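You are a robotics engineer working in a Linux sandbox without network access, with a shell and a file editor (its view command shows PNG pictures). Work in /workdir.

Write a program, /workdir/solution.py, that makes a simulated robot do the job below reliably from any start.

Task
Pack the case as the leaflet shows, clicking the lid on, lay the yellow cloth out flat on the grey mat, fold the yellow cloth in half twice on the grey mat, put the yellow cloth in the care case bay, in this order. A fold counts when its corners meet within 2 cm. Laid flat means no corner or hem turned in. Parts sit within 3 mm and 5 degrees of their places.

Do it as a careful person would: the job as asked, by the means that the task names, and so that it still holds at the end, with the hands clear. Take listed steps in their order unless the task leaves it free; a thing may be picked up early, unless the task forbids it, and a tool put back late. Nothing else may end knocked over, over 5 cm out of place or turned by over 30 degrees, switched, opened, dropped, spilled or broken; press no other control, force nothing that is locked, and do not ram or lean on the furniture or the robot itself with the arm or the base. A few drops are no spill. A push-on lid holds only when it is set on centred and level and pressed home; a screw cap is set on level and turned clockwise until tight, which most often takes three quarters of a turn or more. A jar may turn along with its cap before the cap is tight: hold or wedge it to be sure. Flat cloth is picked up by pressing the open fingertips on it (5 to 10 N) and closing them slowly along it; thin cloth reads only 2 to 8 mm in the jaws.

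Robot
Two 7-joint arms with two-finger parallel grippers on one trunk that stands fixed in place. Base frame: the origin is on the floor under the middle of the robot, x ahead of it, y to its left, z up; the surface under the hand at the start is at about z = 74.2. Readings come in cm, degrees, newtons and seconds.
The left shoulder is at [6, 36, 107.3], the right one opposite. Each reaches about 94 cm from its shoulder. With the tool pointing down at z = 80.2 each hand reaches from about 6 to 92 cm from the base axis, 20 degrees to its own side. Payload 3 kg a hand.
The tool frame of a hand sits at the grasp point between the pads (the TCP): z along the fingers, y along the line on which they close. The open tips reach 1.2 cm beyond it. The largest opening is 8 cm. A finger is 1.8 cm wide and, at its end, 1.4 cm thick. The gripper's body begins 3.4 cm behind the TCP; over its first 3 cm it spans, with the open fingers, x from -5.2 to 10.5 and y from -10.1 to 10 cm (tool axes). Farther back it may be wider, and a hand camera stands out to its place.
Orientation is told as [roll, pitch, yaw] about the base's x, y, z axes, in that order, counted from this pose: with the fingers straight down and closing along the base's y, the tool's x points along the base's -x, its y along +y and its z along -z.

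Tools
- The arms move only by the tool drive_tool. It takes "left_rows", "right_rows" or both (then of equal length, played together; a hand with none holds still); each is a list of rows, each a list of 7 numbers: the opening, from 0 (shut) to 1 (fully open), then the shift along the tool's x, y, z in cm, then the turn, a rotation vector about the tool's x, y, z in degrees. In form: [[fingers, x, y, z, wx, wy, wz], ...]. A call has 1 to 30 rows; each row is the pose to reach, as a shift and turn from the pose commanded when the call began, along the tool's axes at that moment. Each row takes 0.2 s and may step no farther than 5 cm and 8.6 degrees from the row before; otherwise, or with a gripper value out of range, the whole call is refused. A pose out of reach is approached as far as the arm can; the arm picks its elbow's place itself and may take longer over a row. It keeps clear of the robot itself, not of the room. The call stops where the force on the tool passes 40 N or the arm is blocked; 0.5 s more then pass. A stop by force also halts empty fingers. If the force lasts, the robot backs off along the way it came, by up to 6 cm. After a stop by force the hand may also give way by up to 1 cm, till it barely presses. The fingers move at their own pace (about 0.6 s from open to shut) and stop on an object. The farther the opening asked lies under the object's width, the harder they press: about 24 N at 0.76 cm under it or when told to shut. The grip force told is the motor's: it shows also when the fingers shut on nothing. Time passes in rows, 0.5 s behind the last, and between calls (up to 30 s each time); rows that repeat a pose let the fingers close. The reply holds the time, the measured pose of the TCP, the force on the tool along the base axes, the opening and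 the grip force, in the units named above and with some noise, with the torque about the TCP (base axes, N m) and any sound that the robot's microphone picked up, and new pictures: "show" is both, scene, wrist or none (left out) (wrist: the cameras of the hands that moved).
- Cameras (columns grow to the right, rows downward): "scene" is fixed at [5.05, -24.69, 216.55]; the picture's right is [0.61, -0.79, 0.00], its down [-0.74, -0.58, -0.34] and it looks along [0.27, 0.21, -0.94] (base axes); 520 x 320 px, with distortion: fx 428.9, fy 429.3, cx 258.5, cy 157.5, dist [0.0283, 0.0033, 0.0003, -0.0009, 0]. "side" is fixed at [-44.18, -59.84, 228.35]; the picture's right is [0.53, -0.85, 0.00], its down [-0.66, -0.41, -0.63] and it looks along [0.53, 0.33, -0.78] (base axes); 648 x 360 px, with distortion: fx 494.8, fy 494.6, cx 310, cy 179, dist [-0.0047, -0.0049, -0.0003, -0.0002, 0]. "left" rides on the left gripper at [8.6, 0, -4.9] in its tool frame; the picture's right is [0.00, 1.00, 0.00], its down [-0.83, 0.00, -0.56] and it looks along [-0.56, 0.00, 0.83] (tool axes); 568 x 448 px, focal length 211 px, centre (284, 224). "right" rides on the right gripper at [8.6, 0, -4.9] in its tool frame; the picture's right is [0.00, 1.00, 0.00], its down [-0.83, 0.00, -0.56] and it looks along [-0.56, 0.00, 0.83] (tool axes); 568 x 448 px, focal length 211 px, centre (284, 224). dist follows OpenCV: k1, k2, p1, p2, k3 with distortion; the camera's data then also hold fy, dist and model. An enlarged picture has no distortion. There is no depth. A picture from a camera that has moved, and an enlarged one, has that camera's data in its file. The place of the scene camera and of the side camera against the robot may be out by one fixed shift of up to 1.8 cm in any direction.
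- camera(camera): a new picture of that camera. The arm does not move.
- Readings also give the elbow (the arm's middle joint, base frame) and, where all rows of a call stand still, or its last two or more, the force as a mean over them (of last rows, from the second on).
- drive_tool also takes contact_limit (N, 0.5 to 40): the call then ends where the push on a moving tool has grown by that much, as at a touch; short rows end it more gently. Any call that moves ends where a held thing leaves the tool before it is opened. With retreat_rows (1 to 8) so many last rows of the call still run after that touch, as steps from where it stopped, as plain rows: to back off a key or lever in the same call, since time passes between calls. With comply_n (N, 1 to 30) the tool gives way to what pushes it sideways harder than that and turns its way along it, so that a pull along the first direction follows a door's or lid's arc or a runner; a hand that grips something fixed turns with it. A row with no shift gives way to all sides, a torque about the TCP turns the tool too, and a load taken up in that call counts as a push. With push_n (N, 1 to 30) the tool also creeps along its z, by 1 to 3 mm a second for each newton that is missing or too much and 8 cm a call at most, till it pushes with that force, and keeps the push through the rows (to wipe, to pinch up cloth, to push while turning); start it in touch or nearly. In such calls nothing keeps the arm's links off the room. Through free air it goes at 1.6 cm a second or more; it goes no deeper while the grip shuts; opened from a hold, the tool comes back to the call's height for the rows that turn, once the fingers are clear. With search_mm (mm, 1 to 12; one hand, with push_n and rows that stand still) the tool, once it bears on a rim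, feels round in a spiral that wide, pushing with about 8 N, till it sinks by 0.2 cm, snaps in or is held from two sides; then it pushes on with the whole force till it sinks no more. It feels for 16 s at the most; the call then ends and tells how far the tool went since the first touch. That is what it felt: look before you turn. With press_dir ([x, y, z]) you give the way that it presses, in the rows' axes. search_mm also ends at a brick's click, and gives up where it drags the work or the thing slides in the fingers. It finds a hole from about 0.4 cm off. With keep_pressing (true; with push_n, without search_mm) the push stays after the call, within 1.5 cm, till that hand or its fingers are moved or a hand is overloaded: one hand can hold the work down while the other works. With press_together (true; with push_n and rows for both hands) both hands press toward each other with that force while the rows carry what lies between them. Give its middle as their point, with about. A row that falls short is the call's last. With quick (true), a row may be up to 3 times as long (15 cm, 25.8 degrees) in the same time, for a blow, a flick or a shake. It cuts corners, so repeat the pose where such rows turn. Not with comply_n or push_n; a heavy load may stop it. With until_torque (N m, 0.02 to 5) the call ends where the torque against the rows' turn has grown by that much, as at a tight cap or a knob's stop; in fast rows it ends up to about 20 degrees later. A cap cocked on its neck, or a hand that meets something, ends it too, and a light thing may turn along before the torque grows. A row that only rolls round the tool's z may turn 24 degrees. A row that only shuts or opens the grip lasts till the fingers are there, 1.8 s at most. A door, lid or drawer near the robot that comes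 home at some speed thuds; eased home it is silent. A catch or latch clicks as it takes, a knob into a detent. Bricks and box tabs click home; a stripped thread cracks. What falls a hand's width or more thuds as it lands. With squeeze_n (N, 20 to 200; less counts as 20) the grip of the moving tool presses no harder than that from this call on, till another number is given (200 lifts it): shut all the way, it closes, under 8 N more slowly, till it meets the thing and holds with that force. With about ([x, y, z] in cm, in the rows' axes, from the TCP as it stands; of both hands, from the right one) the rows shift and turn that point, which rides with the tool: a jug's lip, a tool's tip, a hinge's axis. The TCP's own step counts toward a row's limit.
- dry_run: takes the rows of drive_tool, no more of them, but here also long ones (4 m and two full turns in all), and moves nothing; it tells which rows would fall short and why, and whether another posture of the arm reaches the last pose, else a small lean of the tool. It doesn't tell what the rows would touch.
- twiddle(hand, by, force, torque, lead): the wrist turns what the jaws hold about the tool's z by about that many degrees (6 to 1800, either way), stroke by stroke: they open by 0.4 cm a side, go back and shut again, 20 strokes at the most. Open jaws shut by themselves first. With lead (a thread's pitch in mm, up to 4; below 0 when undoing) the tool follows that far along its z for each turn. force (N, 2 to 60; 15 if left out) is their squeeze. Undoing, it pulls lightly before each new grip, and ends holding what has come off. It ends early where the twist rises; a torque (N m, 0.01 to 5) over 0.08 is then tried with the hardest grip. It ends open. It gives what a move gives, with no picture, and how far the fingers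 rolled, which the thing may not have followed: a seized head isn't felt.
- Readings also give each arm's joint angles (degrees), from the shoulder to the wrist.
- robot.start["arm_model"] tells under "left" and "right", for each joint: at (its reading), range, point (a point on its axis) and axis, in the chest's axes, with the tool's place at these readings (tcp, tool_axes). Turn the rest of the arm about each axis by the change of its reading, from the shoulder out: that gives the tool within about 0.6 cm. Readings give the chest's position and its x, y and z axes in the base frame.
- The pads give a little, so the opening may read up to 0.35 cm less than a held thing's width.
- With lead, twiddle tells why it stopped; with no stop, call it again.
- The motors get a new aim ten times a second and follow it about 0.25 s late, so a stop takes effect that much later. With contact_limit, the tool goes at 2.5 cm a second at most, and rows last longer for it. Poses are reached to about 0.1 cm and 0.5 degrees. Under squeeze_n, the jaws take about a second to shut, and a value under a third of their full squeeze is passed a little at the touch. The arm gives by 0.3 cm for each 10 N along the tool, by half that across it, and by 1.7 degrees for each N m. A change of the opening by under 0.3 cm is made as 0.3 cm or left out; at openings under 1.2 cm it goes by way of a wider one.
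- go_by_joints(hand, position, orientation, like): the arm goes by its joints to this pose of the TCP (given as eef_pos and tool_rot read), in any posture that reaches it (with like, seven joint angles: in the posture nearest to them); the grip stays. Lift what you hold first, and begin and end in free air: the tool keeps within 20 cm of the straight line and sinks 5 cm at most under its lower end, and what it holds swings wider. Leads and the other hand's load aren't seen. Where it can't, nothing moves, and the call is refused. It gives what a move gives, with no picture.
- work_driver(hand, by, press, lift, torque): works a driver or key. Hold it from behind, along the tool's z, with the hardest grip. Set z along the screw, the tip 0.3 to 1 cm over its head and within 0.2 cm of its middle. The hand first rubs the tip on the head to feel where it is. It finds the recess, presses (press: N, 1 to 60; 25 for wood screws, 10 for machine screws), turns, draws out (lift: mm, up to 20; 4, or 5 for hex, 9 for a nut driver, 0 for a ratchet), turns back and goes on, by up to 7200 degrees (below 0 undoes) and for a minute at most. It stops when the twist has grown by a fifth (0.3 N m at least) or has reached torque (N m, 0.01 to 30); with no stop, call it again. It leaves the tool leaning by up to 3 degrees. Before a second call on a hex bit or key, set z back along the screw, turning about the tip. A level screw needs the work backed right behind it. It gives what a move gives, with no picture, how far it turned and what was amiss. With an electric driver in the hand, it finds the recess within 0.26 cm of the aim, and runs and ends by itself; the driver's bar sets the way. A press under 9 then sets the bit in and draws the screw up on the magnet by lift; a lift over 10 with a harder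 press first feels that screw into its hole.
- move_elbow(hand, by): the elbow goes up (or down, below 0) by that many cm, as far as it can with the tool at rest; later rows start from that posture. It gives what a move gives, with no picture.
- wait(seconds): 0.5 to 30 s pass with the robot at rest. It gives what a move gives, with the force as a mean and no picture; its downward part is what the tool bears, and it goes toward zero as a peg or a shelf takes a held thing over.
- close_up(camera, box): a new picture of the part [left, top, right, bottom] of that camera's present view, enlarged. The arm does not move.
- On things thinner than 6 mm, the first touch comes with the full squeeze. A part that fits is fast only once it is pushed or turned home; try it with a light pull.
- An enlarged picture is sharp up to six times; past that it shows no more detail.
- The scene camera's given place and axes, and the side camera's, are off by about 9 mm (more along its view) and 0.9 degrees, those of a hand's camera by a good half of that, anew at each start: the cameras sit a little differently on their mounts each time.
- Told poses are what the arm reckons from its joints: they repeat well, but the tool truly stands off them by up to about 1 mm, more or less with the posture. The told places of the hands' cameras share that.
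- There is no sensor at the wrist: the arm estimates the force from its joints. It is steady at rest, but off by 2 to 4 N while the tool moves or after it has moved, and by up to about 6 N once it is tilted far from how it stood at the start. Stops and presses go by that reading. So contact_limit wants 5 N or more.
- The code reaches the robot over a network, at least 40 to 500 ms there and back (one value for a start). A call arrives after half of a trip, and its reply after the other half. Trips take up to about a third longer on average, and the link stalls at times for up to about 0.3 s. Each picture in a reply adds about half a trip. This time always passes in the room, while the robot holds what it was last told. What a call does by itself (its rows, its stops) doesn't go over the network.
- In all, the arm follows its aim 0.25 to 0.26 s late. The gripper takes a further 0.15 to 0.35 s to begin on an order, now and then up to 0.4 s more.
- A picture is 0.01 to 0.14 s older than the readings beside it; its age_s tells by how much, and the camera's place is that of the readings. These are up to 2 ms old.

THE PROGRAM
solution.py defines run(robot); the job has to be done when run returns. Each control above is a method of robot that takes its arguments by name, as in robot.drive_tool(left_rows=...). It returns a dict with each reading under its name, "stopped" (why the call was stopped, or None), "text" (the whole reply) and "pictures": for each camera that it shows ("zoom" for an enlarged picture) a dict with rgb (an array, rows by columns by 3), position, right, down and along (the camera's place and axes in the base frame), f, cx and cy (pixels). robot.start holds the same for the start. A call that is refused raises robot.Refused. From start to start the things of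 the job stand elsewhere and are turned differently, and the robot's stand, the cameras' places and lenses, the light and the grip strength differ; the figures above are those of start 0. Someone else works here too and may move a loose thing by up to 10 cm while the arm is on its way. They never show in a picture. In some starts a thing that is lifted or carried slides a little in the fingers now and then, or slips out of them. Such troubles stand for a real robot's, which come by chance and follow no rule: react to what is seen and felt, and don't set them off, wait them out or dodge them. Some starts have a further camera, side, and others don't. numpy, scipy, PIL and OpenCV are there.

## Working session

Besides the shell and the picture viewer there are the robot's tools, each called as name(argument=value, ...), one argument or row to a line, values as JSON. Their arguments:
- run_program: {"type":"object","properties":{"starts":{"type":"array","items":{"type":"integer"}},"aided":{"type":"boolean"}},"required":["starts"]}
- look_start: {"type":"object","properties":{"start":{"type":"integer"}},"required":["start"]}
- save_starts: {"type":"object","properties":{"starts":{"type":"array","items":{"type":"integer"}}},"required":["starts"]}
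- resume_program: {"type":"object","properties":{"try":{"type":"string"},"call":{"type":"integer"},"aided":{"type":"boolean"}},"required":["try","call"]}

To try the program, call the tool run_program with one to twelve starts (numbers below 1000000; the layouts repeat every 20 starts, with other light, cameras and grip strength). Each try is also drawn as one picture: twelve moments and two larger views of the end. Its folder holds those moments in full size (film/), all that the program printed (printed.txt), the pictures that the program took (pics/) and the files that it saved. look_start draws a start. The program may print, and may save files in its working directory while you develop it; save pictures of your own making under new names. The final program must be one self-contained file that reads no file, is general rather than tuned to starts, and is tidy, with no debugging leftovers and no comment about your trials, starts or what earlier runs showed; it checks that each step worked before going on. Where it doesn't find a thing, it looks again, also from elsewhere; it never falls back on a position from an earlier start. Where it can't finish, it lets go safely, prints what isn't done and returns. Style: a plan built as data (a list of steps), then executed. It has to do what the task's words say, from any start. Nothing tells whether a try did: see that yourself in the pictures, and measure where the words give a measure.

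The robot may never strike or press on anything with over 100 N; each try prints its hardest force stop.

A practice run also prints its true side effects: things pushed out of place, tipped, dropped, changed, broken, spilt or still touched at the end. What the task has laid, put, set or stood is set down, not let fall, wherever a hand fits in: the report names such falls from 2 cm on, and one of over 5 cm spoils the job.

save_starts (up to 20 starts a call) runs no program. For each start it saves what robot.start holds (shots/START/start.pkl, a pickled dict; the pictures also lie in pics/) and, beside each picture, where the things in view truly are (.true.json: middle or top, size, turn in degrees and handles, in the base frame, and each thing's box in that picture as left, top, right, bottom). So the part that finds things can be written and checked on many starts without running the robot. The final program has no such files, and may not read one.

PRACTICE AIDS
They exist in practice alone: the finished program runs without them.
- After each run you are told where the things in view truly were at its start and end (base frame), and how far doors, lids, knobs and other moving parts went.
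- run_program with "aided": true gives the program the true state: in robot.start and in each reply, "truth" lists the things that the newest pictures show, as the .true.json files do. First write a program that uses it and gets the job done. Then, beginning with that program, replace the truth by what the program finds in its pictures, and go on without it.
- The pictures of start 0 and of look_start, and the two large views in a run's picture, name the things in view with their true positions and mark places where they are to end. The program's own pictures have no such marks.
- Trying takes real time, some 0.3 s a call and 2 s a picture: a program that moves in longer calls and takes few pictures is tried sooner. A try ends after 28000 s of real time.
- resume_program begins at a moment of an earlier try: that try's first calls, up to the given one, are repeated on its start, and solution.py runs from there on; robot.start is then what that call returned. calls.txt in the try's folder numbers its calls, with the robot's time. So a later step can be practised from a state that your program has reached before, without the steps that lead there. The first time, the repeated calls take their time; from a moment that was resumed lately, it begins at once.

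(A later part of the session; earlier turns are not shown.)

```bash
cd /workdir; cat src/s50_pack.py
```

```text
# ---------------------------------------------------------------- the job: packing

def gap_to_box(local, radius, xs, ys):
    """Distance on the level from a disc to a box."""
    out = np.maximum([xs[0] - local[0], ys[0] - local[1]], [local[0] - xs[1], local[1] - ys[1]])
    return np.linalg.norm(np.maximum(out, 0)) + min(out.max(), 0) - radius


def gaps_to(places, points):
    """For each place, the distance on the level to the nearest of these points."""
    places = np.asarray(places, float)[..., None, :2]
    return np.linalg.norm(places - np.asarray(points)[:, :2], axis=-1).min(-1, initial=99.0)


@dataclass
class Hold:
    """A part in a hand: the hand's pitch, how far the part hangs below the TCP, and how far it reaches out."""
    hand: str
    part: Part
    pitch: float
    depth: float
    radius: float
    width: float = 0.0

    def pose(self, base, yaw):
        """The pose of the hand that puts the part's underside there."""
        return pose(base, base[2] + self.depth, yaw, self.pitch)


class Packer:
    """Puts the parts into the case. The right hand serves the case; the left hands parts over by way of the mat."""

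    def __init__(self, bench):
        self.bench, self.rig = bench, bench.rig
        self.mistaken = {part: [] for part in PARTS}  # places where a closer look did not find the part

    # looking

    def survey(self, parts=PARTS, near=None):
        """Finds these parts, standing or lying. It looks around `near` first, then from more sides until all are seen."""
        bench = self.bench
        views = [(hand, bench.mat.world(ahead, left), yaw) for hand, ahead, left, yaw in (
            ("left", -4, 34, 0), ("left", -6, 30, -75), ("right", -6, -6, 40), ("right", -4, -28, 0),
            ("left", -10, 38, 40), ("left", 4, 30, -130), ("right", -4, -14, -30), ("right", -12, -2, 110))]
        if near is not None:
            hand = "left" if self.rig.stretch("right", near) > REACH - 14 else "right"
            views = [(hand, near, self.rig.easy_yaw(hand, near) + 45 * side) for side in (1, -1)] + views
        for part in parts:
            bench.feet.pop(part, None)
            bench.lying.pop(part, None)
        pictures = []
        for hand, target, yaw in views:
            pictures.append(bench.view(hand, at(target, bench.table), 38, yaw, 12, 25))
            if len(pictures) < 2:
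                continue
            heap = cloth_places(pictures, bench.mat.world(0.0, 25.0), bench.table + 1.5)
            bench.heap = heap if len(heap) > 0.7 * len(bench.heap) else bench.heap
            for part in sorted(set(parts) - set(bench.feet), key=(LID, TIN, BOTTLE, ROUGE, BRUSH).index):
                self.spot(part, pictures, *((near, 18) if near is not None and len(pictures) == 2
                                            else (bench.mat.world(-2.0, 5.0), 55)))
            if len(bench.feet) == len(PARTS):
                return
            if len(pictures) == 4:
                self.mistaken = {part: [] for part in PARTS}
        raise Trouble("not found: " + ", ".join(part.name for part in PARTS if part not in bench.feet))

    def spot(self, part, pictures, centre, half):
        """Notes where the part is, if these pictures show it plainly."""
        bench = self.bench
        taken = [(foot, other.radius) for other, foot in bench.feet.items()] + [(xy, 0.5) for xy in self.mistaken[part]]
        xy, score = find_standing(part, pictures, centre, half, bench.table, taken)
        note("survey", part.name, xy, score)
        if part.bands and score < 0.6:
            grasp, yaw, lying = find_lying(part, pictures, centre, half, bench.table)
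            note("   lying", grasp, yaw, lying)
            if lying > max(score, 0.34):
                xy, score, bench.lying[part] = grasp, lying, yaw
        if part in bench.lying or score > (0.58 if part is TIN and gaps_to(xy, bench.heap) < 1 and len(pictures) < 4 else 0.4):
            bench.feet[part] = at(xy, bench.floor_at(xy, part.radius))

    def sight(self, hand, part, foot, reach=4.0):
        """The exact place of a part that stands within `reach` of `foot`, or None."""
        picture = self.rig.look(hand, foot + UP * part.height / 2, 3 + part.height / 3 + reach / 2)
        xy, score = find_standing(part, [picture], foot, reach, foot[2])
        if score < 0.22:
            note("sight", part.name, "none", score)
            return None
        xy, share = fit_standing(part, picture, xy, foot[2])
        note("sight", part.name, xy, score, share, "err", xy - where(part.name)[:2])
        return xy if share > 0.55 else None

    def touches_cloth(self, hand, part):
        """Whether the cloth stands against the part. Where it may, a look from straight above tells."""
        bench = self.bench
        foot = bench.feet[part]
        if gaps_to(foot, bench.heap) > part.radius + 3.5:
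            return False
        yaw = bearing(foot[:2] - self.rig.shoulder[hand])
        picture = bench.view(hand, foot + UP * 3, 24, yaw, 15 if self.rig.stretch(hand, foot) > 55 else 30, 18,
                             straight_down=True)
        heap = cloth_places([picture], foot, bench.table + 3)
        bench.heap = np.r_[bench.heap[gaps_to(bench.heap, [foot]) > 8],
                           heap[np.abs(gaps_to(heap, [foot]) - part.radius - 4.2) < 4]]
        note("cloth gap", part.name, gaps_to(foot, bench.heap) - part.radius)
        return gaps_to(foot, bench.heap) < part.radius + 1.2

    # planning

    def clearances(self, part, xy, yaw, opening):
        """How far the hand, holding `part` at xy, keeps from each other part."""
        level = self.bench.floor_at(xy, part.radius) + (TIP + 0.3 if part in self.bench.lying else part.grip)
        gaps = {}
        for other, foot in self.bench.feet.items():
            if other is part:
                continue
            local = Frame(np.asarray(xy[:2]), yaw).local(foot)
            above = foot[2] + other.height - level
            side = opening / 2 + np.interp(above, [0, 3.4], [1.5, 2.8])
            gaps[other] = gap_to_box(local, other.radius, (-1.1, 1.1), (-side, side)) if above > -TIP - 0.3 else 9.0
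            if above > 3.4 - 0.5:
                gaps[other] = min(gaps[other], gap_to_box(local, other.radius, (-10.5, 5.2), (-10.1, 10.1)))
        return gaps

    def best_yaw(self, hand, part, xy):
        """The best yaw for handling the part at xy, and the parts that are in the way even so."""
        bench = self.bench
        opening = 2 * part.radius + 1.8
        soft = np.r_[bench.heap, bench.case_walls()]
        choices = []
        for yaw in bench.lying[part] + np.arange(-720, 360, 180) if part in bench.lying else np.arange(-270.0, 270.0, 10.0):
            lean = abs(self.rig.lean(hand, xy, yaw))
            if abs(yaw - self.rig.easy_yaw(hand, xy)) > 135:
                continue
            gaps = self.clearances(part, xy, yaw, opening)
            blockers = [other for other, gap in gaps.items() if gap < 0.7]
            ahead, aside = np.abs(Frame(np.asarray(xy[:2]), yaw).local(soft)).T
            under_fingers = np.sum((ahead < 1.5) * np.interp(aside, [part.radius + 0.8, opening / 2 + 2.2], [0.6, 0]))
            under_body = np.sum((ahead < 8) & (aside < 9))
            cost = (10 * len(blockers) - min([2.5, *gaps.values()]) + under_fingers + 0.002 * under_body
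                    + abs(yaw) / 150 + (lean / 5) ** 2)
            choices.append((cost, yaw, blockers))
        return min(choices, key=lambda choice: choice[0])[1:]

    def free_spot(self, hold):
        """A place on the mat within reach of both the holding hand and the right one, clear of other things."""
        bench, rig, part = self.bench, self.rig, hold.part
        spots = bench.mat.world(*np.meshgrid(np.arange(-14, 14.1, 2), np.arange(-14, 14.1, 2))).reshape(-1, 2)
        merit = 2 * np.minimum(gaps_to(spots, bench.heap), 9) + 2 * np.minimum(gaps_to(spots, bench.case_walls()), 12)
        for hand in {hold.hand, "right"}:
            stretch = rig.stretch(hand, spots)
            merit -= 3 * np.abs(stretch - np.clip(stretch, NEAREST + 5, REACH - 3))
        for other, foot in bench.feet.items():
            if other is not part:
                distance = gaps_to(spots, [foot])
                merit += 3 * np.minimum(distance, 8) + (abs(other.height - part.height) > 2.4) * np.minimum(distance, 17)
        shared = spots[np.argmin(np.maximum(*(rig.stretch(hand, spots) for hand in HANDS)))]
        away = gaps_to(spots, [shared])
        merit += 0.8 * np.minimum(away, 17) if part.height > 5 and LID not in bench.packed else -0.05 * away
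        return spots[np.argmax(merit - 0.02 * gaps_to(spots, [bench.feet[part]]))]

    def carry_levels(self, hold, places):
        """For each place, the height of the TCP at which the part and the hand clear everything there."""
        bench, part = self.bench, hold.part
        things = [([foot], other.radius, foot[2] + other.height) for other, foot in bench.feet.items() if other is not part]
        things += [(bench.case_walls(), 0.5, bench.table + CASE_HEIGHT), (bench.heap, 0.5, bench.table + 6.5)]
        levels = np.full(len(places), bench.mat_top + 1.8 + hold.depth)
        for points, radius, top in things:
            gaps = gaps_to(places, points) - radius
            levels = np.maximum(levels, np.select([gaps < hold.radius + 1.2, gaps < part.radius + 4.0, gaps < 16],
                                                  [top + 1.5 + hold.depth, top + 1.2 + TIP, top + 1.5 - 3.4]))
        return levels

    # handling

    def pick(self, hand, part, high):
        """Takes hold of the part where it stands, by its very top if `high`. None if that did not work."""
        bench, rig = self.bench, self.rig
        foot = bench.feet[part]
        yaw, _ = self.best_yaw(hand, part, foot)
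        depth = max(part.grip, part.height - 0.1) if high else part.grip
        hold = Hold(hand, part, np.clip(rig.lean(hand, foot, yaw), -15, 20), depth, part.radius, part.width_at(depth))
        bench.give_room(hand, foot)
        rig.opening[hand] = min(8.0, 2 * part.radius + (0.9 if high else 1.8))
        tallest = max(f[2] + p.height for p, f in bench.feet.items() if np.linalg.norm(f[:2] - foot[:2]) < 17)
        hover = max(foot[2] + part.height + 3.5, tallest - 1.0, foot[2] + 8.0)
        bench.fly(hand, raised(hold.pose(foot, yaw), hover), rest=1)
        xy = self.sight(hand, part, foot)
        if xy is None:
            self.mistaken[part].append(foot)
            self.survey([part], foot[:2])
            return None
        self.mistaken[part].clear()
        bench.feet[part] = at(xy, bench.floor_at(xy, part.radius))
        if np.linalg.norm(xy - foot[:2]) > 1.0:
            return None
        return self.close_on(hold, hold.pose(bench.feet[part], yaw), part.height - depth)

    def close_on(self, hold, grasp, proud):
        """Comes down on a part that stands `proud` over the pose `grasp`, and grips it. None if that did not work."""
        rig, hand = self.rig, hold.hand
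        hover = rig.pose(hand)[2]
        rig.go(hand, raised(grasp, hover), raised(grasp, grasp[2] + proud + TIP + 0.6), step=2.0)
        rig.go(hand, grasp, step=0.5, contact_limit=8)
        if rig.pose(hand)[2] < grasp[2] + 0.4:
            rig.settle(hand, grasp, 0.06)
            rig.set_opening([hand], 0)
            note("gripped", hold.part.name, rig.width(hand), rig.pose(hand) - grasp, grasp[3:], inhand(hand, hold.part))
            if abs(rig.width(hand) - hold.width + 0.1) < 0.4:
                return hold
            rig.set_opening([hand], hold.width + 1.0)
        note("blocked", rig.pose(hand), grasp, rig.force(hand))
        rig.go(hand, raised(rig.pose(hand), hover), step=2.0)
        self.survey([hold.part], grasp[:2])
        return None

    def let_go(self, hold):
        rig, hand, part = self.rig, hold.hand, hold.part
        rig.set_opening([hand], max(rig.width(hand), hold.width) + 0.7)
        rig.opening[hand] = max(rig.opening[hand], 2 * part.radius + 0.6)
        place = rig.pose(hand)
        clear = place[2] + part.height - hold.depth + TIP + 0.5
        rig.go(hand, raised(place, clear), raised(place, max(clear + 2.0, self.bench.table + 10)), step=1.5, rest=1)

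    def kept(self, hold):
        """Whether the part is still in the fingers, if only by a narrower place. If it is not, it is looked for."""
        rig, hand, part = self.rig, hold.hand, hold.part
        if rig.state["stopped"]:
            rig.play({hand: [rig.pose(hand)] * 3})
        if rig.width(hand) > hold.width - 0.25:
            return True
        if rig.width(hand) > 1.0 and part not in self.bench.lying:
            rig.play({hand: [rig.pose(hand)] * 4})
            depths = np.arange(hold.depth, part.height, 0.1)
            narrow = [depth for depth in depths if part.width_at(depth) < rig.width(hand) + 0.2]
            note("SLID", part.name, rig.width(hand), narrow[:1], inhand(hand, part))
            if rig.width(hand) > 1.0:
                hold.depth, hold.width = (narrow or [hold.depth])[0], rig.width(hand) + 0.1
                return True
        place = rig.pose(hand)
        note("LOST", part.name, place, inhand(hand, part))
        if rig.width(hand) > 1.0:
            return True
        rig.go(hand, raised(place, self.bench.table + CRUISE + 3), step=2.0)
        self.survey([part], place[:2])
        return False

    def carry(self, hold, base, yaw):
        """Takes the held part's underside to `base`, no higher than is needed. False if it got lost on the way.

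        It halts before the case, so that a part that has slid in the fingers is raised over the wall.
        """
        rig, hand = self.rig, hold.hand
        extra = 0.0
        for _ in range(6):
            start, target = rig.pose(hand), hold.pose(base, yaw)
            path = np.linspace(start, target, 2 + int(np.linalg.norm(target[:2] - start[:2])))
            apart = np.linalg.norm(path[:, None, :2] - path[:, :2], axis=-1)
            path[:, 2] = (self.carry_levels(hold, path) - 0.8 * np.maximum(apart - 2.5, 0)).max(1) + extra
            halt = int(np.argmax(gaps_to(path, self.bench.case_walls()) < hold.radius + 2.5))
            path = path[:halt] if halt > 4 else [*path, target]
            stopped = rig.go(hand, path[0], step=1.5, smooth=True) or rig.go(hand, *path, step=2.0, smooth=True, rest=1)
            if not self.kept(hold):
                return False
            if np.linalg.norm((rig.pose(hand) - hold.pose(base, yaw))[:3]) < 0.5:
                note("held", hold.part.name, inhand(hand, hold.part))
                return True
            extra += 1.5 * bool(stopped)
        raise Trouble(f"the way with the {hold.part.name} is blocked")

    def set_down(self, hold, spot=None, yaw=None):
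        """Puts the held part on the mat, by default on a free spot. False if it got lost on the way."""
        bench, rig, hand = self.bench, self.rig, hold.hand
        spot = at(self.free_spot(hold) if spot is None else spot, bench.mat_top)
        yaw = self.best_yaw(hand, hold.part, spot)[0] if yaw is None else yaw
        bench.give_room(hand, spot)
        if not self.carry(hold, spot + UP * 1.8, yaw):
            return False
        rig.lower(hand, spot[2] + hold.depth - 0.4, step=0.2)
        self.let_go(hold)
        bench.feet[hold.part] = spot
        return True

    def stand_up(self, part):
        """One step toward standing a fallen part up: it is laid on the mat foot to the robot, and from there raised."""
        bench, rig = self.bench, self.rig
        hand = bench.hand_for(bench.feet[part])
        rig.opening[hand] = 2 * part.radius + 2.0
        above = bench.view(hand, bench.feet[part], 22, self.best_yaw(hand, part, bench.feet[part])[0], 10, 10, True)
        xy, bearing_to_foot, score = find_lying(part, [above], bench.feet[part], 10, bench.feet[part][2])
        note("lying", part.name, xy, bearing_to_foot, score, where(part.name))
        if score < 0.25:
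            self.survey([part], xy)
            return
        bench.feet[part], bench.lying[part] = at(xy, bench.floor_at(xy)), bearing_to_foot
        spots = bench.mat.world(*np.meshgrid(np.arange(0.0, 11, 2), np.arange(-6.0, 11, 2))).reshape(-1, 2)
        things = np.r_[bench.heap, bench.case_walls(), [f[:2] for p, f in bench.feet.items() if p is not part]]
        room = gaps_to(spots[:, None] - np.outer([0, 6, 12, 18], [1, 0]), things).min(1)
        spot = spots[np.argmax(np.minimum(room, 13) - np.maximum(rig.stretch(hand, spots) - REACH + 8, 0))]
        backward = rig.wrist_yaw(hand, spot, 180.0)
        ready = np.linalg.norm(xy - spot) < 3 and abs(wrap(bearing_to_foot - 180)) < 15
        yaw = backward + wrap(bearing_to_foot - 180) if ready else self.best_yaw(hand, part, xy)[0]
        hold = Hold(hand, part, -20.0 if ready else 0.0, max(part.lying_height, TIP + 0.4), part.grip, 2 * part.lying_height)
        grasp = hold.pose(bench.feet[part], yaw)
        bench.fly(hand, raised(grasp, bench.table + 11))
        if not self.close_on(hold, grasp, 2 * part.radius - hold.depth):
            return
        if not ready:
            if self.set_down(hold, spot, rig.wrist_yaw(hand, spot, 180 + yaw - bearing_to_foot)):
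                bench.lying[part] = 180.0
            return
        upright = pose(xy, bench.mat_top + part.grip + 1.5, yaw, hold.pitch + 90)
        rig.go(hand, raised(grasp, upright[2]), upright, step=1.5, rest=1)
        if self.kept(hold):
            rig.lower(hand, upright[2] - 2.2, step=0.15)
            rig.set_opening([hand], rig.opening[hand] + hold.width + 2.0)
            back = rig.pose(hand) + np.r_[-5 * attitude(*upright[3:])[:, 2], 0, 0, 0]
            rig.go(hand, back, raised(back, bench.table + 20), pose(back, bench.table + 20, yaw), step=2.0)
            del bench.lying[part]

    def fetch(self, part):
        """Gets the part into the right hand, first moving aside whatever stands in the way."""
        bench = self.bench
        wanted = [part]
        for _ in range(20):
            current = wanted[-1]
            hand = bench.hand_for(bench.feet[current])
            tangled = current not in bench.lying and self.touches_cloth(hand, current)
            blockers = [other for other in self.best_yaw(hand, current, bench.feet[current])[1]
                        if other not in wanted and other not in bench.packed]
            if blockers:
                wanted.append(max(blockers, key=lambda other: other.height))
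            elif current in bench.lying:
                self.stand_up(current)
            elif hold := self.pick(hand, current, tangled):
                if current is part and hand == "right" and not tangled:
                    return hold
                if self.set_down(hold) and current is not part:
                    wanted.pop()
                if tangled:
                    bench.heap = bench.heap[:0]
                    self.survey([])
        raise Trouble(f"the {part.name} could not be picked up")

    def line_up(self, hold):
        """Brings the held part next to its seat and takes the case's exact place. False if the part got lost."""
        bench, part = self.bench, hold.part
        for _ in range(3):
            hover = bench.table + (CASE_FLOOR + TIN.height + 1.8 if part is LID else CASE_HEIGHT + 1.5)
            beyond = at(bench.seat(part)[:2] + 2.5 * heading(bench.case.yaw), hover)
            if not self.carry(hold, beyond, bench.case.yaw):
                return False
            standing = [(part, beyond)] + [(p, bench.seat(p)) for p in bench.packed]
            picture = self.rig.look("right", at(bench.seat(part), bench.table + CASE_RACK), 10.0)
            focus = bench.case.local(bench.seat(part))[1]
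            if any(bench.refit_case(picture, bench.case, shift, standing, focus) for shift in (0, 1.5)):
                return True
            self.rig.go("right", raised(self.rig.pose("right"), bench.table + CRUISE + hold.depth + 3), step=2.0)
            bench.locate_case()
        raise Trouble("the holes of the case were not seen")

    def over_seat(self, hold, height):
        """Holds the part this high over its seat, and gives the pose of the hand with the part seated."""
        rig = self.rig
        seated = hold.pose(self.bench.seat(hold.part), self.bench.case.yaw)
        above = raised(seated, seated[2] + height)
        rig.go("right", raised(seated, max(rig.pose("right")[2], above[2])), above, step=0.8, rest=1)
        rig.settle("right", above)
        return seated

    def insert(self, hold):
        """Lowers the held part into its hole, feeling for it if it meets the rim. False if it does not go in."""
        rig = self.rig
        seated = self.over_seat(hold, CASE_RACK - CASE_FLOOR + 0.5)
        for _ in range(3):
            rig.lower("right", seated[2] - 0.4, step=0.2)
            note("lowered", rig.pose("right") - seated, rig.force("right"))
            if rig.pose("right")[2] < seated[2] + 1.1 or rig.width("right") < hold.width - 0.8:
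                self.let_go(hold)
                return True
            rig.play({"right": [rig.pose("right")] * 3}, push_n=5, search_mm=3)
            note("searched", rig.pose("right") - seated, rig.force("right"))
        return False

    def click_on(self, hold):
        """Sets the held lid on the tin and presses it home. True once it has been heard to snap."""
        rig = self.rig
        seated = self.over_seat(hold, LID.height + 0.4)
        rig.heard.clear()
        rig.lower("right", seated[2] - 0.4, step=0.15)
        note("lowered", rig.pose("right") - seated, rig.force("right"))
        rig.play({"right": [rig.pose("right")] * 8}, push_n=15)
        note("pushed", rig.pose("right") - seated, rig.force("right"))
        self.let_go(hold)
        top = self.bench.seat(LID) + UP * LID.height
        touch = pose(top, top[2] + TIP, seated[3])
        rig.opening["right"] = 1.5
        for _ in range(3):
            rig.go("right", raised(touch, rig.pose("right")[2]), raised(touch, touch[2] + 1.2), step=2.0, rest=1)
            rig.lower("right", touch[2] - 0.5, step=0.2)
            rig.play({"right": [rig.pose("right")] * 10}, push_n=30)
            proud = rig.pose("right")[2] - touch[2]
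            note("pressed", proud, rig.force("right"), rig.heard)
            rig.go("right", raised(rig.pose("right"), self.bench.table + 10), step=1.5, rest=1)
            if any("snap" in sound or "click" in sound for sound in rig.heard):
                return True
        return proud < 0.15

    def seated(self, part):
        """Whether the part is seen standing in its seat."""
        seat = self.bench.seat(part)
        xy = self.sight("right", part, seat, 1.0)
        note("seated", part.name, None if xy is None else xy - seat[:2])
        return xy is not None and np.linalg.norm(xy - seat[:2]) < 0.6

    def pack(self, part):
        """Puts one part in its place and sees that it is there."""
        bench = self.bench
        for _ in range(8):
            hold = self.fetch(part)
            if not self.line_up(hold):
                continue
            placed = self.click_on(hold) if part is LID else self.insert(hold)
            if placed and self.seated(part):
                bench.feet[part] = bench.seat(part)
                bench.packed.append(part)
                return
            if placed or part is LID:
                self.survey([part], bench.seat(part)[:2])
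            elif self.set_down(hold):
                bench.locate_case()
        raise Trouble(f"the {part.name} did not go into its place")
```

```bash
cd /workdir; cat src/s40_rig.py src/s45_bench.py
```

```text
# ---------------------------------------------------------------- the arms

TIP = 1.2                                       # the fingertips reach this far beyond the TCP
CAMERA_PLACE = np.array([8.6, 0.0, -4.9])       # in tool axes
CAMERA_AXES = np.array([[0.0, -0.83, -0.56], [1.0, 0.0, 0.0], [0.0, -0.56, 0.83]])
PICTURE_SIZE = np.array([568, 448])
FOCAL_LENGTH = 211.0
NEAREST, REACH = 31.5, 76.0                     # from the shoulder, on the level, with the fingers down
WRIST = 20.7                                    # from the TCP back to the wrist
SIDE = {"left": 1, "right": -1}
OTHER = {"left": "right", "right": "left"}


def pose(xy, z, yaw=0.0, pitch=0.0, roll=0.0):
    return np.array([xy[0], xy[1], z, yaw, pitch, roll], float)


def raised(place, z):
    return np.r_[place[:2], z, place[3:]]


class Rig:
    """Both arms and their cameras. A pose is [x, y, z, yaw, pitch, roll] of the TCP."""

    def __init__(self, robot):
        self.robot = robot
        self.state = robot.start
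        chest = np.array(self.state["chest position"])
        self.shoulder = {h: (chest + self.state["arm_model"][h]["point"][1])[:2] for h in HANDS}
        self.shoulder_height = chest[2]
        self.opening = {h: 8.0 for h in HANDS}
        self.mount = {h: np.zeros(6) for h in HANDS}
        self.grey = {h: np.full(3, 120.0) for h in HANDS}
        self.heard = []

    # readings

    def pose(self, hand):
        roll, pitch, yaw = self.state[hand + "_tool_rot"]
        position = self.state[hand + "_eef_pos"]
        return pose(position, position[2], self.wrist_yaw(hand, position, yaw), pitch, roll)

    def width(self, hand):
        return self.state[hand + "_width"]

    def force(self, hand):
        return np.array(self.state[hand + "_contact_force"])

    def stretch(self, hand, xy):
        return np.linalg.norm(np.asarray(xy)[..., :2] - self.shoulder[hand], axis=-1)

    def easy_yaw(self, hand, xy):
        """The yaw in the middle of the wrist's range."""
        return bearing(np.asarray(xy[:2]) - self.shoulder[hand]) - 45 * SIDE[hand]

    def wrist_yaw(self, hand, xy, yaw, period=360.0):
        """Of the yaws that equal this one up to `period`, the one nearest the middle of the wrist's range."""
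        middle = self.easy_yaw(hand, xy)
        return middle + wrap(yaw - middle, period)

    def lean(self, hand, xy, yaw):
        """The least pitch at which the hand reaches this place with this yaw; 90 if none does."""
        distance = self.stretch(hand, xy)
        shift = np.clip(distance, NEAREST, REACH) - distance
        outward = heading(yaw) @ unit(np.asarray(xy[:2]) - self.shoulder[hand])
        return float(np.degrees(np.arcsin(shift / WRIST / outward))) if abs(shift) < WRIST * abs(outward) else 90.0 * bool(shift)

    # moves

    def play(self, tracks, **options):
        """Drives the hands through these poses, one per row. Returns why it stopped early, or None."""
        base = {hand: self.pose(hand) for hand in tracks}
        done, total, crowded = 0, len(next(iter(tracks.values()))), 0
        while done < total:
            count = min(30, total - done)
            for hand, track in tracks.items():
                turned = np.linalg.norm(np.array(track[done:done + count])[:, 3:] - base[hand][3:], axis=1)
                count = min(count, max(1, int(np.argmax(np.r_[turned, np.inf] > 120))))
            rows = {}
            for hand, track in tracks.items():
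                axes = attitude(*base[hand][3:])
                rows[hand + "_rows"] = [
                    [self.opening[hand] / 8, *((p[:3] - base[hand][:3]) @ axes).tolist(),
                     *Rotation.from_matrix(axes.T @ attitude(*p[3:])).as_rotvec(degrees=True).tolist()]
                    for p in track[done:done + count]]
                base[hand] = track[done + count - 1]
            self.state = self.robot.drive_tool(**rows, **options)
            if self.state.get("heard"):
                self.heard.append(str(self.state["heard"]))
            stopped = self.state["stopped"] or next((text for key, text in self.state.items() if "out of reach" in key), None)
            if not stopped:
                done += count
                continue
            if "other arm" not in stopped or crowded == 5:
                return stopped
            note("   crowded", stopped[:90], [self.state[h + "_elbow"] for h in HANDS])
            crowded += 1
            self.part_elbows()
            note("   elbows", [self.state[h + "_elbow"] for h in HANDS])
            base = {hand: self.pose(hand) for hand in tracks}
            gaps = np.max([np.linalg.norm((np.array(track[done:done + count]) - base[hand]) / [5, 5, 5, 8.6, 8.6, 8.6], axis=1)
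                           for hand, track in tracks.items()], 0)
            if gaps.min() > 0.95:
                return stopped
            done += int(np.argmin(gaps))
        return None

    def part_elbows(self):
        """Swings an elbow that points toward the other arm up, and one that points away farther out."""
        for hand in HANDS:
            place = self.pose(hand)
            wrist = (place[:3] - WRIST * attitude(*place[3:])[:, 2])[:2]
            aside = (self.state[hand + "_elbow"][:2] - self.shoulder[hand]) @ left_of(unit(wrist - self.shoulder[hand]))
            if self.state[hand + "_elbow"][2] > self.shoulder_height or aside * SIDE[hand] < 0:
                self.state = self.robot.move_elbow(hand=hand, by=25 if aside * SIDE[hand] < -2 else -4)

    def move(self, paths, step=4.0, rest=0, smooth=False, **options):
        """Moves the hands together through their waypoints, by at most `step` cm a row, and rests for some rows."""
        paths = {hand: np.vstack([self.pose(hand), path]) for hand, path in paths.items()}
        legs = np.max([np.maximum(np.linalg.norm(np.diff(path[:, :3], axis=0), axis=1) / step,
                                  np.linalg.norm(np.diff(path[:, 3:], axis=0), axis=1) / 7.0)
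                       for path in paths.values()], 0)
        if smooth:
            marks = np.r_[0, np.cumsum(legs + 1e-6)]
            ramp = np.arange(1, np.ceil(marks[-1]) + 4)
            pace = np.minimum(1, np.minimum(ramp, ramp[::-1]) / 4)
            times = np.cumsum(pace) / pace.sum() * marks[-1]
        else:
            marks = np.r_[0, np.cumsum(np.maximum(1, np.ceil(legs - 0.02)))]
            times = np.arange(1, marks[-1] + 1)
        times = np.r_[times, [marks[-1]] * rest]
        return self.play({hand: np.stack([np.interp(times, marks, column) for column in path.T], 1)
                          for hand, path in paths.items()}, **options)

    def go(self, hand, *path, **options):
        return self.move({hand: path}, **options)

    def unwind(self, hand, target):
        """Goes by the joints to a pose in free air, into the posture with the elbow up."""
        azimuth = bearing(target[:2] - self.shoulder[hand])
        like = [-SIDE[hand] * azimuth, 0, 0, 125, 0, 55, SIDE[hand] * (target[3] - azimuth)]
        try:
            self.state = self.robot.go_by_joints(hand=hand, position=target[:3].tolist(),
                                                 orientation=target[:2:-1].tolist(), like=like)
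        except self.robot.Refused:
            pass

    def twisted(self, hand):
        return abs(self.state[hand + "_joint angles"][4]) > 60

    def settle(self, hand, target, tolerance=0.035):
        """Takes out what is left of the way to `target`."""
        for _ in range(3):
            gap = target - self.pose(hand)
            if np.linalg.norm(gap[:2]) < tolerance and abs(gap[2]) < 0.1 and np.abs(gap[4:]).max() < 0.35:
                break
            self.go(hand, target, rest=1)

    def set_opening(self, hands, opening, **options):
        for hand in hands:
            self.opening[hand] = float(np.clip(opening, 0, 8))
        return self.play({hand: [self.pose(hand)] * 2 for hand in hands}, **options)

    def close_along(self, hands, openings, anchor=(0.0, 0.0), **options):
        """Takes the fingers through these openings, one per row. The finger toward `anchor` keeps its place."""
        for _ in range(3):
            rows = {}
            for hand in hands:
                self.opening[hand] = float(openings[-1])
                drift = at(anchor, 0.0) @ attitude(*self.pose(hand)[3:]) / 2
                rows[hand + "_rows"] = [[float(opening) / 8, *((openings[0] - opening) * drift).tolist(), 0.0, 0.0, 0.0]
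                                        for opening in openings]
            self.state = self.robot.drive_tool(**rows, **options)
            width = max(self.width(hand) for hand in hands)
            if not self.state["stopped"] or width < openings[-1] + 0.7:
                break
            note("    close again", self.state["stopped"][:80], width)
            openings = [width] * 3 + [opening for opening in openings if opening < width]

    def lower(self, hand, z, step=0.25, limit=5.0):
        """Goes straight down to z, and tells whether something stopped it first."""
        return self.go(hand, raised(self.pose(hand), z), step=step, contact_limit=limit) is not None

    # cameras

    @staticmethod
    def viewpoint(target, distance, yaw, pitch, straight_down=False):
        """The pose that has the camera this far from `target`: facing it, or right above it."""
        tool = attitude(yaw, pitch)
        position = np.asarray(target) - tool @ CAMERA_PLACE + distance * (UP if straight_down else -tool @ CAMERA_AXES[:, 2])
        return pose(position, position[2], yaw, pitch)

    def look(self, hand, target=None, radius=None):
        """A picture, enlarged around `target` if one is given, with the hand itself blanked."""
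        place = self.pose(hand)
        tool = attitude(*place[3:])
        if target is None:
            data = self.robot.camera(camera=hand)["pictures"][hand]
        else:
            offset = ((np.asarray(target) - place[:3]) @ tool - CAMERA_PLACE) @ CAMERA_AXES
            depth = max(offset[2], 1.0)
            half = PICTURE_SIZE / PICTURE_SIZE[1] * np.clip(radius * FOCAL_LENGTH / depth, 38, PICTURE_SIZE[1] / 2)
            middle = np.clip(PICTURE_SIZE / 2 + FOCAL_LENGTH * offset[:2] / depth, half, PICTURE_SIZE - half)
            box = np.clip(np.r_[middle - half, middle + half].round(), 0, np.tile(PICTURE_SIZE, 2))
            data = self.robot.close_up(camera=hand, box=box.astype(int).tolist())["pictures"]["zoom"]
        picture = Picture(data, self.mount[hand], self.grey[hand])
        gap = self.width(hand) / 2
        margin = 0.8 if self.mount[hand].any() else 5.0
        for side in (1, -1):
            finger = np.r_[box_corners((-0.95, 0.95), (side * gap, side * (gap + 1.45)), (TIP, -1.0)),
                           box_corners((-1.1, 1.1), (side * (gap + 0.3), side * (gap + 2.8)), (-3.2, -4.4))]
            picture.hide(finger @ tool.T + place[:3], margin)
        picture.hide(box_corners((-3.2, 3.2), (-10.1, 10.1), (-3.4, -5.0)) @ tool.T + place[:3], margin)
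        return picture


# ---------------------------------------------------------------- the job: getting one's bearings

CRUISE = 14.0  # height of the TCP over the table at which an empty hand passes over everything loose


class Bench:
    """What is known about the table, and the moves that all steps share."""

    def __init__(self, robot):
        self.rig = Rig(robot)
        self.table = None
        self.mat = None
        self.case = None
        self.feet = {}     # part -> where its foot stands
        self.lying = {}    # part -> bearing from its top to its foot; `feet` then holds its grasp point
        self.packed = []
        self.holding = set()  # the hands that hold the cloth
        self.heap = np.zeros((0, 2))  # places that the loose cloth covers

    @property
    def mat_top(self):
        return self.table + MAT_THICKNESS

    def floor_at(self, xy, radius=0.0):
        if self.case and (np.abs(self.case.local(xy)) < [CASE_LENGTH / 2, CASE_WIDTH / 2]).all():
            return self.table + (CASE_RACK if self.case.local(xy)[0] > RACK_EDGE else CASE_FLOOR)
        return self.mat_top if np.abs(self.mat.local(xy)).max() < MAT_SIDE / 2 + radius else self.table

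    def case_walls(self):
        """Places, half a cm apart, along the walls of the case and of its bay."""
        along, across = np.arange(-CASE_LENGTH / 2, CASE_LENGTH / 2, 0.5), np.arange(-CASE_WIDTH / 2, CASE_WIDTH / 2, 0.5)
        return np.concatenate([self.case.world(along, side * CASE_WIDTH / 2) for side in (1, -1)]
                              + [self.case.world(a, across) for a in (-CASE_LENGTH / 2, RACK_EDGE, CASE_LENGTH / 2)])

    def seat(self, part):
        """Where the part's foot belongs."""
        if part is LID:
            return self.seat(TIN) + UP * (TIN.height + 0.35 - LID.height)
        return at(self.case.world(HOLE_ROW, HOLES[part][0]), self.table + CASE_FLOOR)

    def hand_for(self, xy):
        return "right" if self.rig.stretch("right", xy) < REACH else "left"

    def rest_pose(self, hand):
        return pose((40, 56 * SIDE[hand]), self.table + 32)

    def fly(self, hand, target, **options):
        """Takes an empty hand to `target`, up and over whatever is on the table."""
        start = self.rig.pose(hand)
        path = [target]
        if np.linalg.norm(start[:2] - target[:2]) > 1.5 or np.abs(start[3:] - target[3:]).max() > 10:
            level = self.table + CRUISE
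            path = [raised(p, level) for p in (start, target) if p[2] < level - 0.3] + path
        stopped = self.rig.go(hand, *path, **options)
        if stopped or self.rig.twisted(hand):
            note("untwist", stopped, self.rig.state[hand + "_joint angles"])
            outward = unit(target[:2] - self.rig.shoulder[hand])
            if (self.rig.shoulder[hand][1] + 48 * outward[1] - self.rig.pose(OTHER[hand])[1]) * SIDE[hand] < 40:
                outward = heading(10 * SIDE[hand])
            neutral = pose(self.rig.shoulder[hand] + 48 * outward, self.table + 30, target[3])
            self.rig.go(hand, raised(self.rig.pose(hand), neutral[2]), neutral)
            self.rig.unwind(hand, neutral)
            stopped = self.rig.go(hand, raised(target, max(target[2], self.table + CRUISE)), target, **options)
        return not stopped

    def park(self, hand):
        rest = self.rest_pose(hand)
        for _ in range(3):
            start = self.rig.pose(hand)
            if np.linalg.norm(start[:3] - rest[:3]) > 2:
                self.rig.go(hand, raised(start, max(start[2], self.table + CRUISE)), rest)

    def give_room(self, hand, xy):
        """Parks the other hand if it is free and near the place that this one is going to."""
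        other = OTHER[hand]
        if other not in self.holding and (self.rig.pose(other)[1] - xy[1]) * SIDE[other] < 55:
            self.park(other)

    def view(self, hand, target, distance, yaw, pitch, radius, straight_down=False):
        """A picture of `target` from the given distance and direction, or from as near to that as the hand reaches."""
        place = self.rig.viewpoint(target, distance, yaw, pitch, straight_down)
        outward = place[:2] + WRIST * np.sin(np.radians(pitch)) * heading(yaw) - self.rig.shoulder[hand]
        length = np.linalg.norm(outward)
        place[:2] += unit(outward) * (np.clip(length, NEAREST + 1, REACH - 2) - length)
        self.give_room(hand, place)
        self.fly(hand, place, rest=1)
        return self.rig.look(hand, target, radius)

    def get_bearings(self, table_guess=74.0):
        """Finds the mat, feels its height, calibrates both hand cameras on it and finds the case."""
        rig = self.rig
        self.table = table_guess
        rig.move({"left": [self.rest_pose("left")], "right": [pose((55, -24), self.table + 34, 0, 25)]}, rest=1)
        for xy in ((55, -24), (50, -5), (62, -14), (45, -38)):
            rig.go("right", pose(xy, self.table + 34, 0, 25), rest=1)
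            survey = rig.look("right")
            self.mat = find_mat(survey, self.mat_top)
            if self.mat:
                break
        else:
            raise Trouble("the grey mat was not found")
        self.feel_mat()
        for hand in reversed(HANDS):
            self.calibrate_camera(hand)
        self.mat = find_mat(survey.remount(rig.mount["right"]), self.mat_top) or self.mat

    def feel_mat(self):
        rig = self.rig
        spot = self.mat.world(-6.0, -4.0)
        self.fly("right", pose(spot, self.mat_top + TIP + 3))
        for _ in range(4):
            rig.lower("right", self.mat_top + TIP - 3, step=0.2, limit=6.0)
            touch = rig.pose("right")
            rig.play({"right": [touch] * 4}, push_n=5)
            if rig.force("right")[2] > 2:
                break
        else:
            raise Trouble("the mat was not felt")
        self.table = rig.pose("right")[2] - TIP - MAT_THICKNESS

    def calibrate_camera(self, hand):
        rig = self.rig
        target = at(self.mat.world(-3.0, 4.0 * SIDE[hand]), self.mat_top)
        views = [(34, 0, 26), (25, 25, 8), (25, -100, 12), (32, -70, 20), (28, -35, 30), (22, -50, 0)]
        pictures = []
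        for distance, yaw, pitch in views:
            pictures.append(self.view(hand, target, distance, yaw * SIDE[hand], pitch, 17))
            if len(pictures) >= 4:
                mount, error = calibrate(pictures, self.mat, self.mat_top)
                if error < 0.05 and np.abs(mount).max() < 3:
                    rig.mount[hand] = mount
                    shown = Grid(target, 12, 1).view(pictures[0], self.mat_top)
                    rig.grey[hand] = np.nanmedian(shown.reshape(-1, 3), 0)
                    return
        raise Trouble(f"the {hand} camera could not be calibrated on the mat")

    def locate_case(self):
        for ahead, left, yaw in ((-3, -24, 0), (0, -34, 20), (-8, -14, -20)):
            target = at(self.mat.world(ahead, left), self.table)
            case = find_case(self.view("right", target, 44, yaw, 22, 40), self.table)
            if case is None:
                continue
            row = at(case.world(HOLE_ROW, 0.0), self.table + CASE_RACK)
            if self.refit_case(self.view("right", row, 26, case.yaw, 22, 12), case, 2.0):
                return
        raise Trouble("the case was not found")

    def refit_case(self, picture, case, shift, standing=(), focus=0.0):
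        """Takes the exact place of the case from its empty holes, if it lies within `shift` of `case`."""
        empty = [part for part in HOLES if part not in self.packed]
        if shift:
            case, _ = find_holes(picture, case, self.table, empty, shift, 4.5 if len(empty) > 1 else 0)
        case = fit_case(picture, case, self.table, empty, standing, focus)
        note("case", case, shift, "err", case and case.origin - where("pine care case")[:2])
        if case:
            self.case = case
            self.feet.update({part: self.seat(part) for part in self.packed})
        return bool(case)

    def follow_case(self):
        """Looks whether the packed case has been shifted, and takes its new place if so."""
        picture = self.view("right", at(self.case.origin, self.table), 43, 0, 18, 30, straight_down=True)
        case = find_case_rim(picture, self.case, self.table)
        note("follow case", case, self.case)
        if case and np.linalg.norm(case.origin - self.case.origin) > 0.7:
            self.case = case
            self.feet.update({part: self.seat(part) for part in self.packed})

    def let_go(self):
        """Sets down whatever the hands still hold, and takes them clear of everything."""
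        rig = self.rig
        for hand in HANDS:
            if rig.opening[hand] < rig.width(hand) - 0.1:
                rig.lower(hand, self.floor_at(rig.pose(hand)[:2]) + TIP + 1.0, step=0.5)
                rig.set_opening([hand], rig.width(hand) + 2.0)
        self.holding.clear()
        for hand in HANDS:
            self.park(hand)
```

```bash
cd /workdir; cat dev/fd.sh; dev/fd.sh 103 | cut -c1-230 | head -220
```

```text
#!/bin/bash
for d in /workdir/runs/$1_start*; do grep -q FLAT $d/log.txt || continue; echo "== $(basename $d)"; awk '/FLAT/{on=1} on{print} /TROUBLE/{on=0}' $d/log.txt | grep -E 'pinch \[|bared|laid|excess|measure \[|toppled|TROUBLE|towed' | sed -E 's/\[\[.*\]\] [0-9.]+//' | cut -c1-110 | tr -s ' ' | awk '{$1="";$2="";printf "%s|",$0}' | sed "s/  */ /g; s/[()']//g"; echo; done
== 103_start64
 pinch [left, 0.21, right, 0.23]| laid 2.8 {12:0.4,03:0.7}| measure 1.7 {12:0.4,03:0.7}| excess [0.84 0.19] 0.97| bared 0.00 0.00 1.7 {12:0.4,03:0.7}| bared 1.33 0.71 1.2 {12:0.3,03:0.6}| pinch [left, 0.48, right, 0.2]| laid 3.5 {
== 103_start66
 pinch [left, 0.21, right, 0.21]| laid 2.8 {01:0.6,23:0.6}| measure 1.2 {01:0.6,23:0.6}| excess [0.47 0.25] 0.99| bared 0.00 0.00 1.2 {01:0.6,23:0.6}| bared 1.33 0.69 1.2 {01:0.5,23:1.1}| pinch [left, 0.32, right, 0.21]| laid 3.8 
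== 103_start71
 pinch [left, 0.22, right, 0.22]| laid 2.8 {12:0.7,03:0.8}| measure 0.8 {12:0.6,03:0.8}| excess [0.47 0.11] 0.99| bared 0.00 0.00 0.8 {12:0.6,03:0.8}| bared 1.33 0.98 1.3 {12:0.6,03:1.0}| pinch [left, 0.35, right, 0.38]| laid 2.9 
== 103_start72
 pinch [left, 0.21, right, 0.21]| laid 2.7 {12:0.9,03:0.6}| measure 1.7 {12:0.9,03:0.6}| excess [0.78 0.26] 0.98| bared 0.00 0.00 1.7 {12:0.9,03:0.6}| bared 1.33 0.36 0.8 {12:0.4,03:0.9}| bared 0.72 0.44 0.9 {12:0.5,03:0.8}| bared
== 103_start77
 pinch [left, 0.22, right, 0.22]| laid 2.8 {12:0.6,03:0.7}| measure 1.2 {12:0.6,03:0.7}| excess [0.29 0.1 ] 0.99| bared 0.00 0.00 1.2 {12:0.6,03:0.7}| bared 1.33 1.04 1.2 {12:0.2,03:0.6}| pinch [left, 0.27, right, 0.22]| laid 3.1 
== 103_start85
 pinch [left, 0.23, right, 0.23]| laid 2.8 {12:1.2,03:0.8}| measure 1.8 {12:1.3,03:0.8}| excess [0.49 0.1 ] 0.98| bared 0.00 0.00 1.8 {12:1.3,03:0.8}| bared 1.33 0.74 1.8 {12:1.4,03:0.7}| pinch [left, 0.55, right, 0.2]| laid 3.7 {
```

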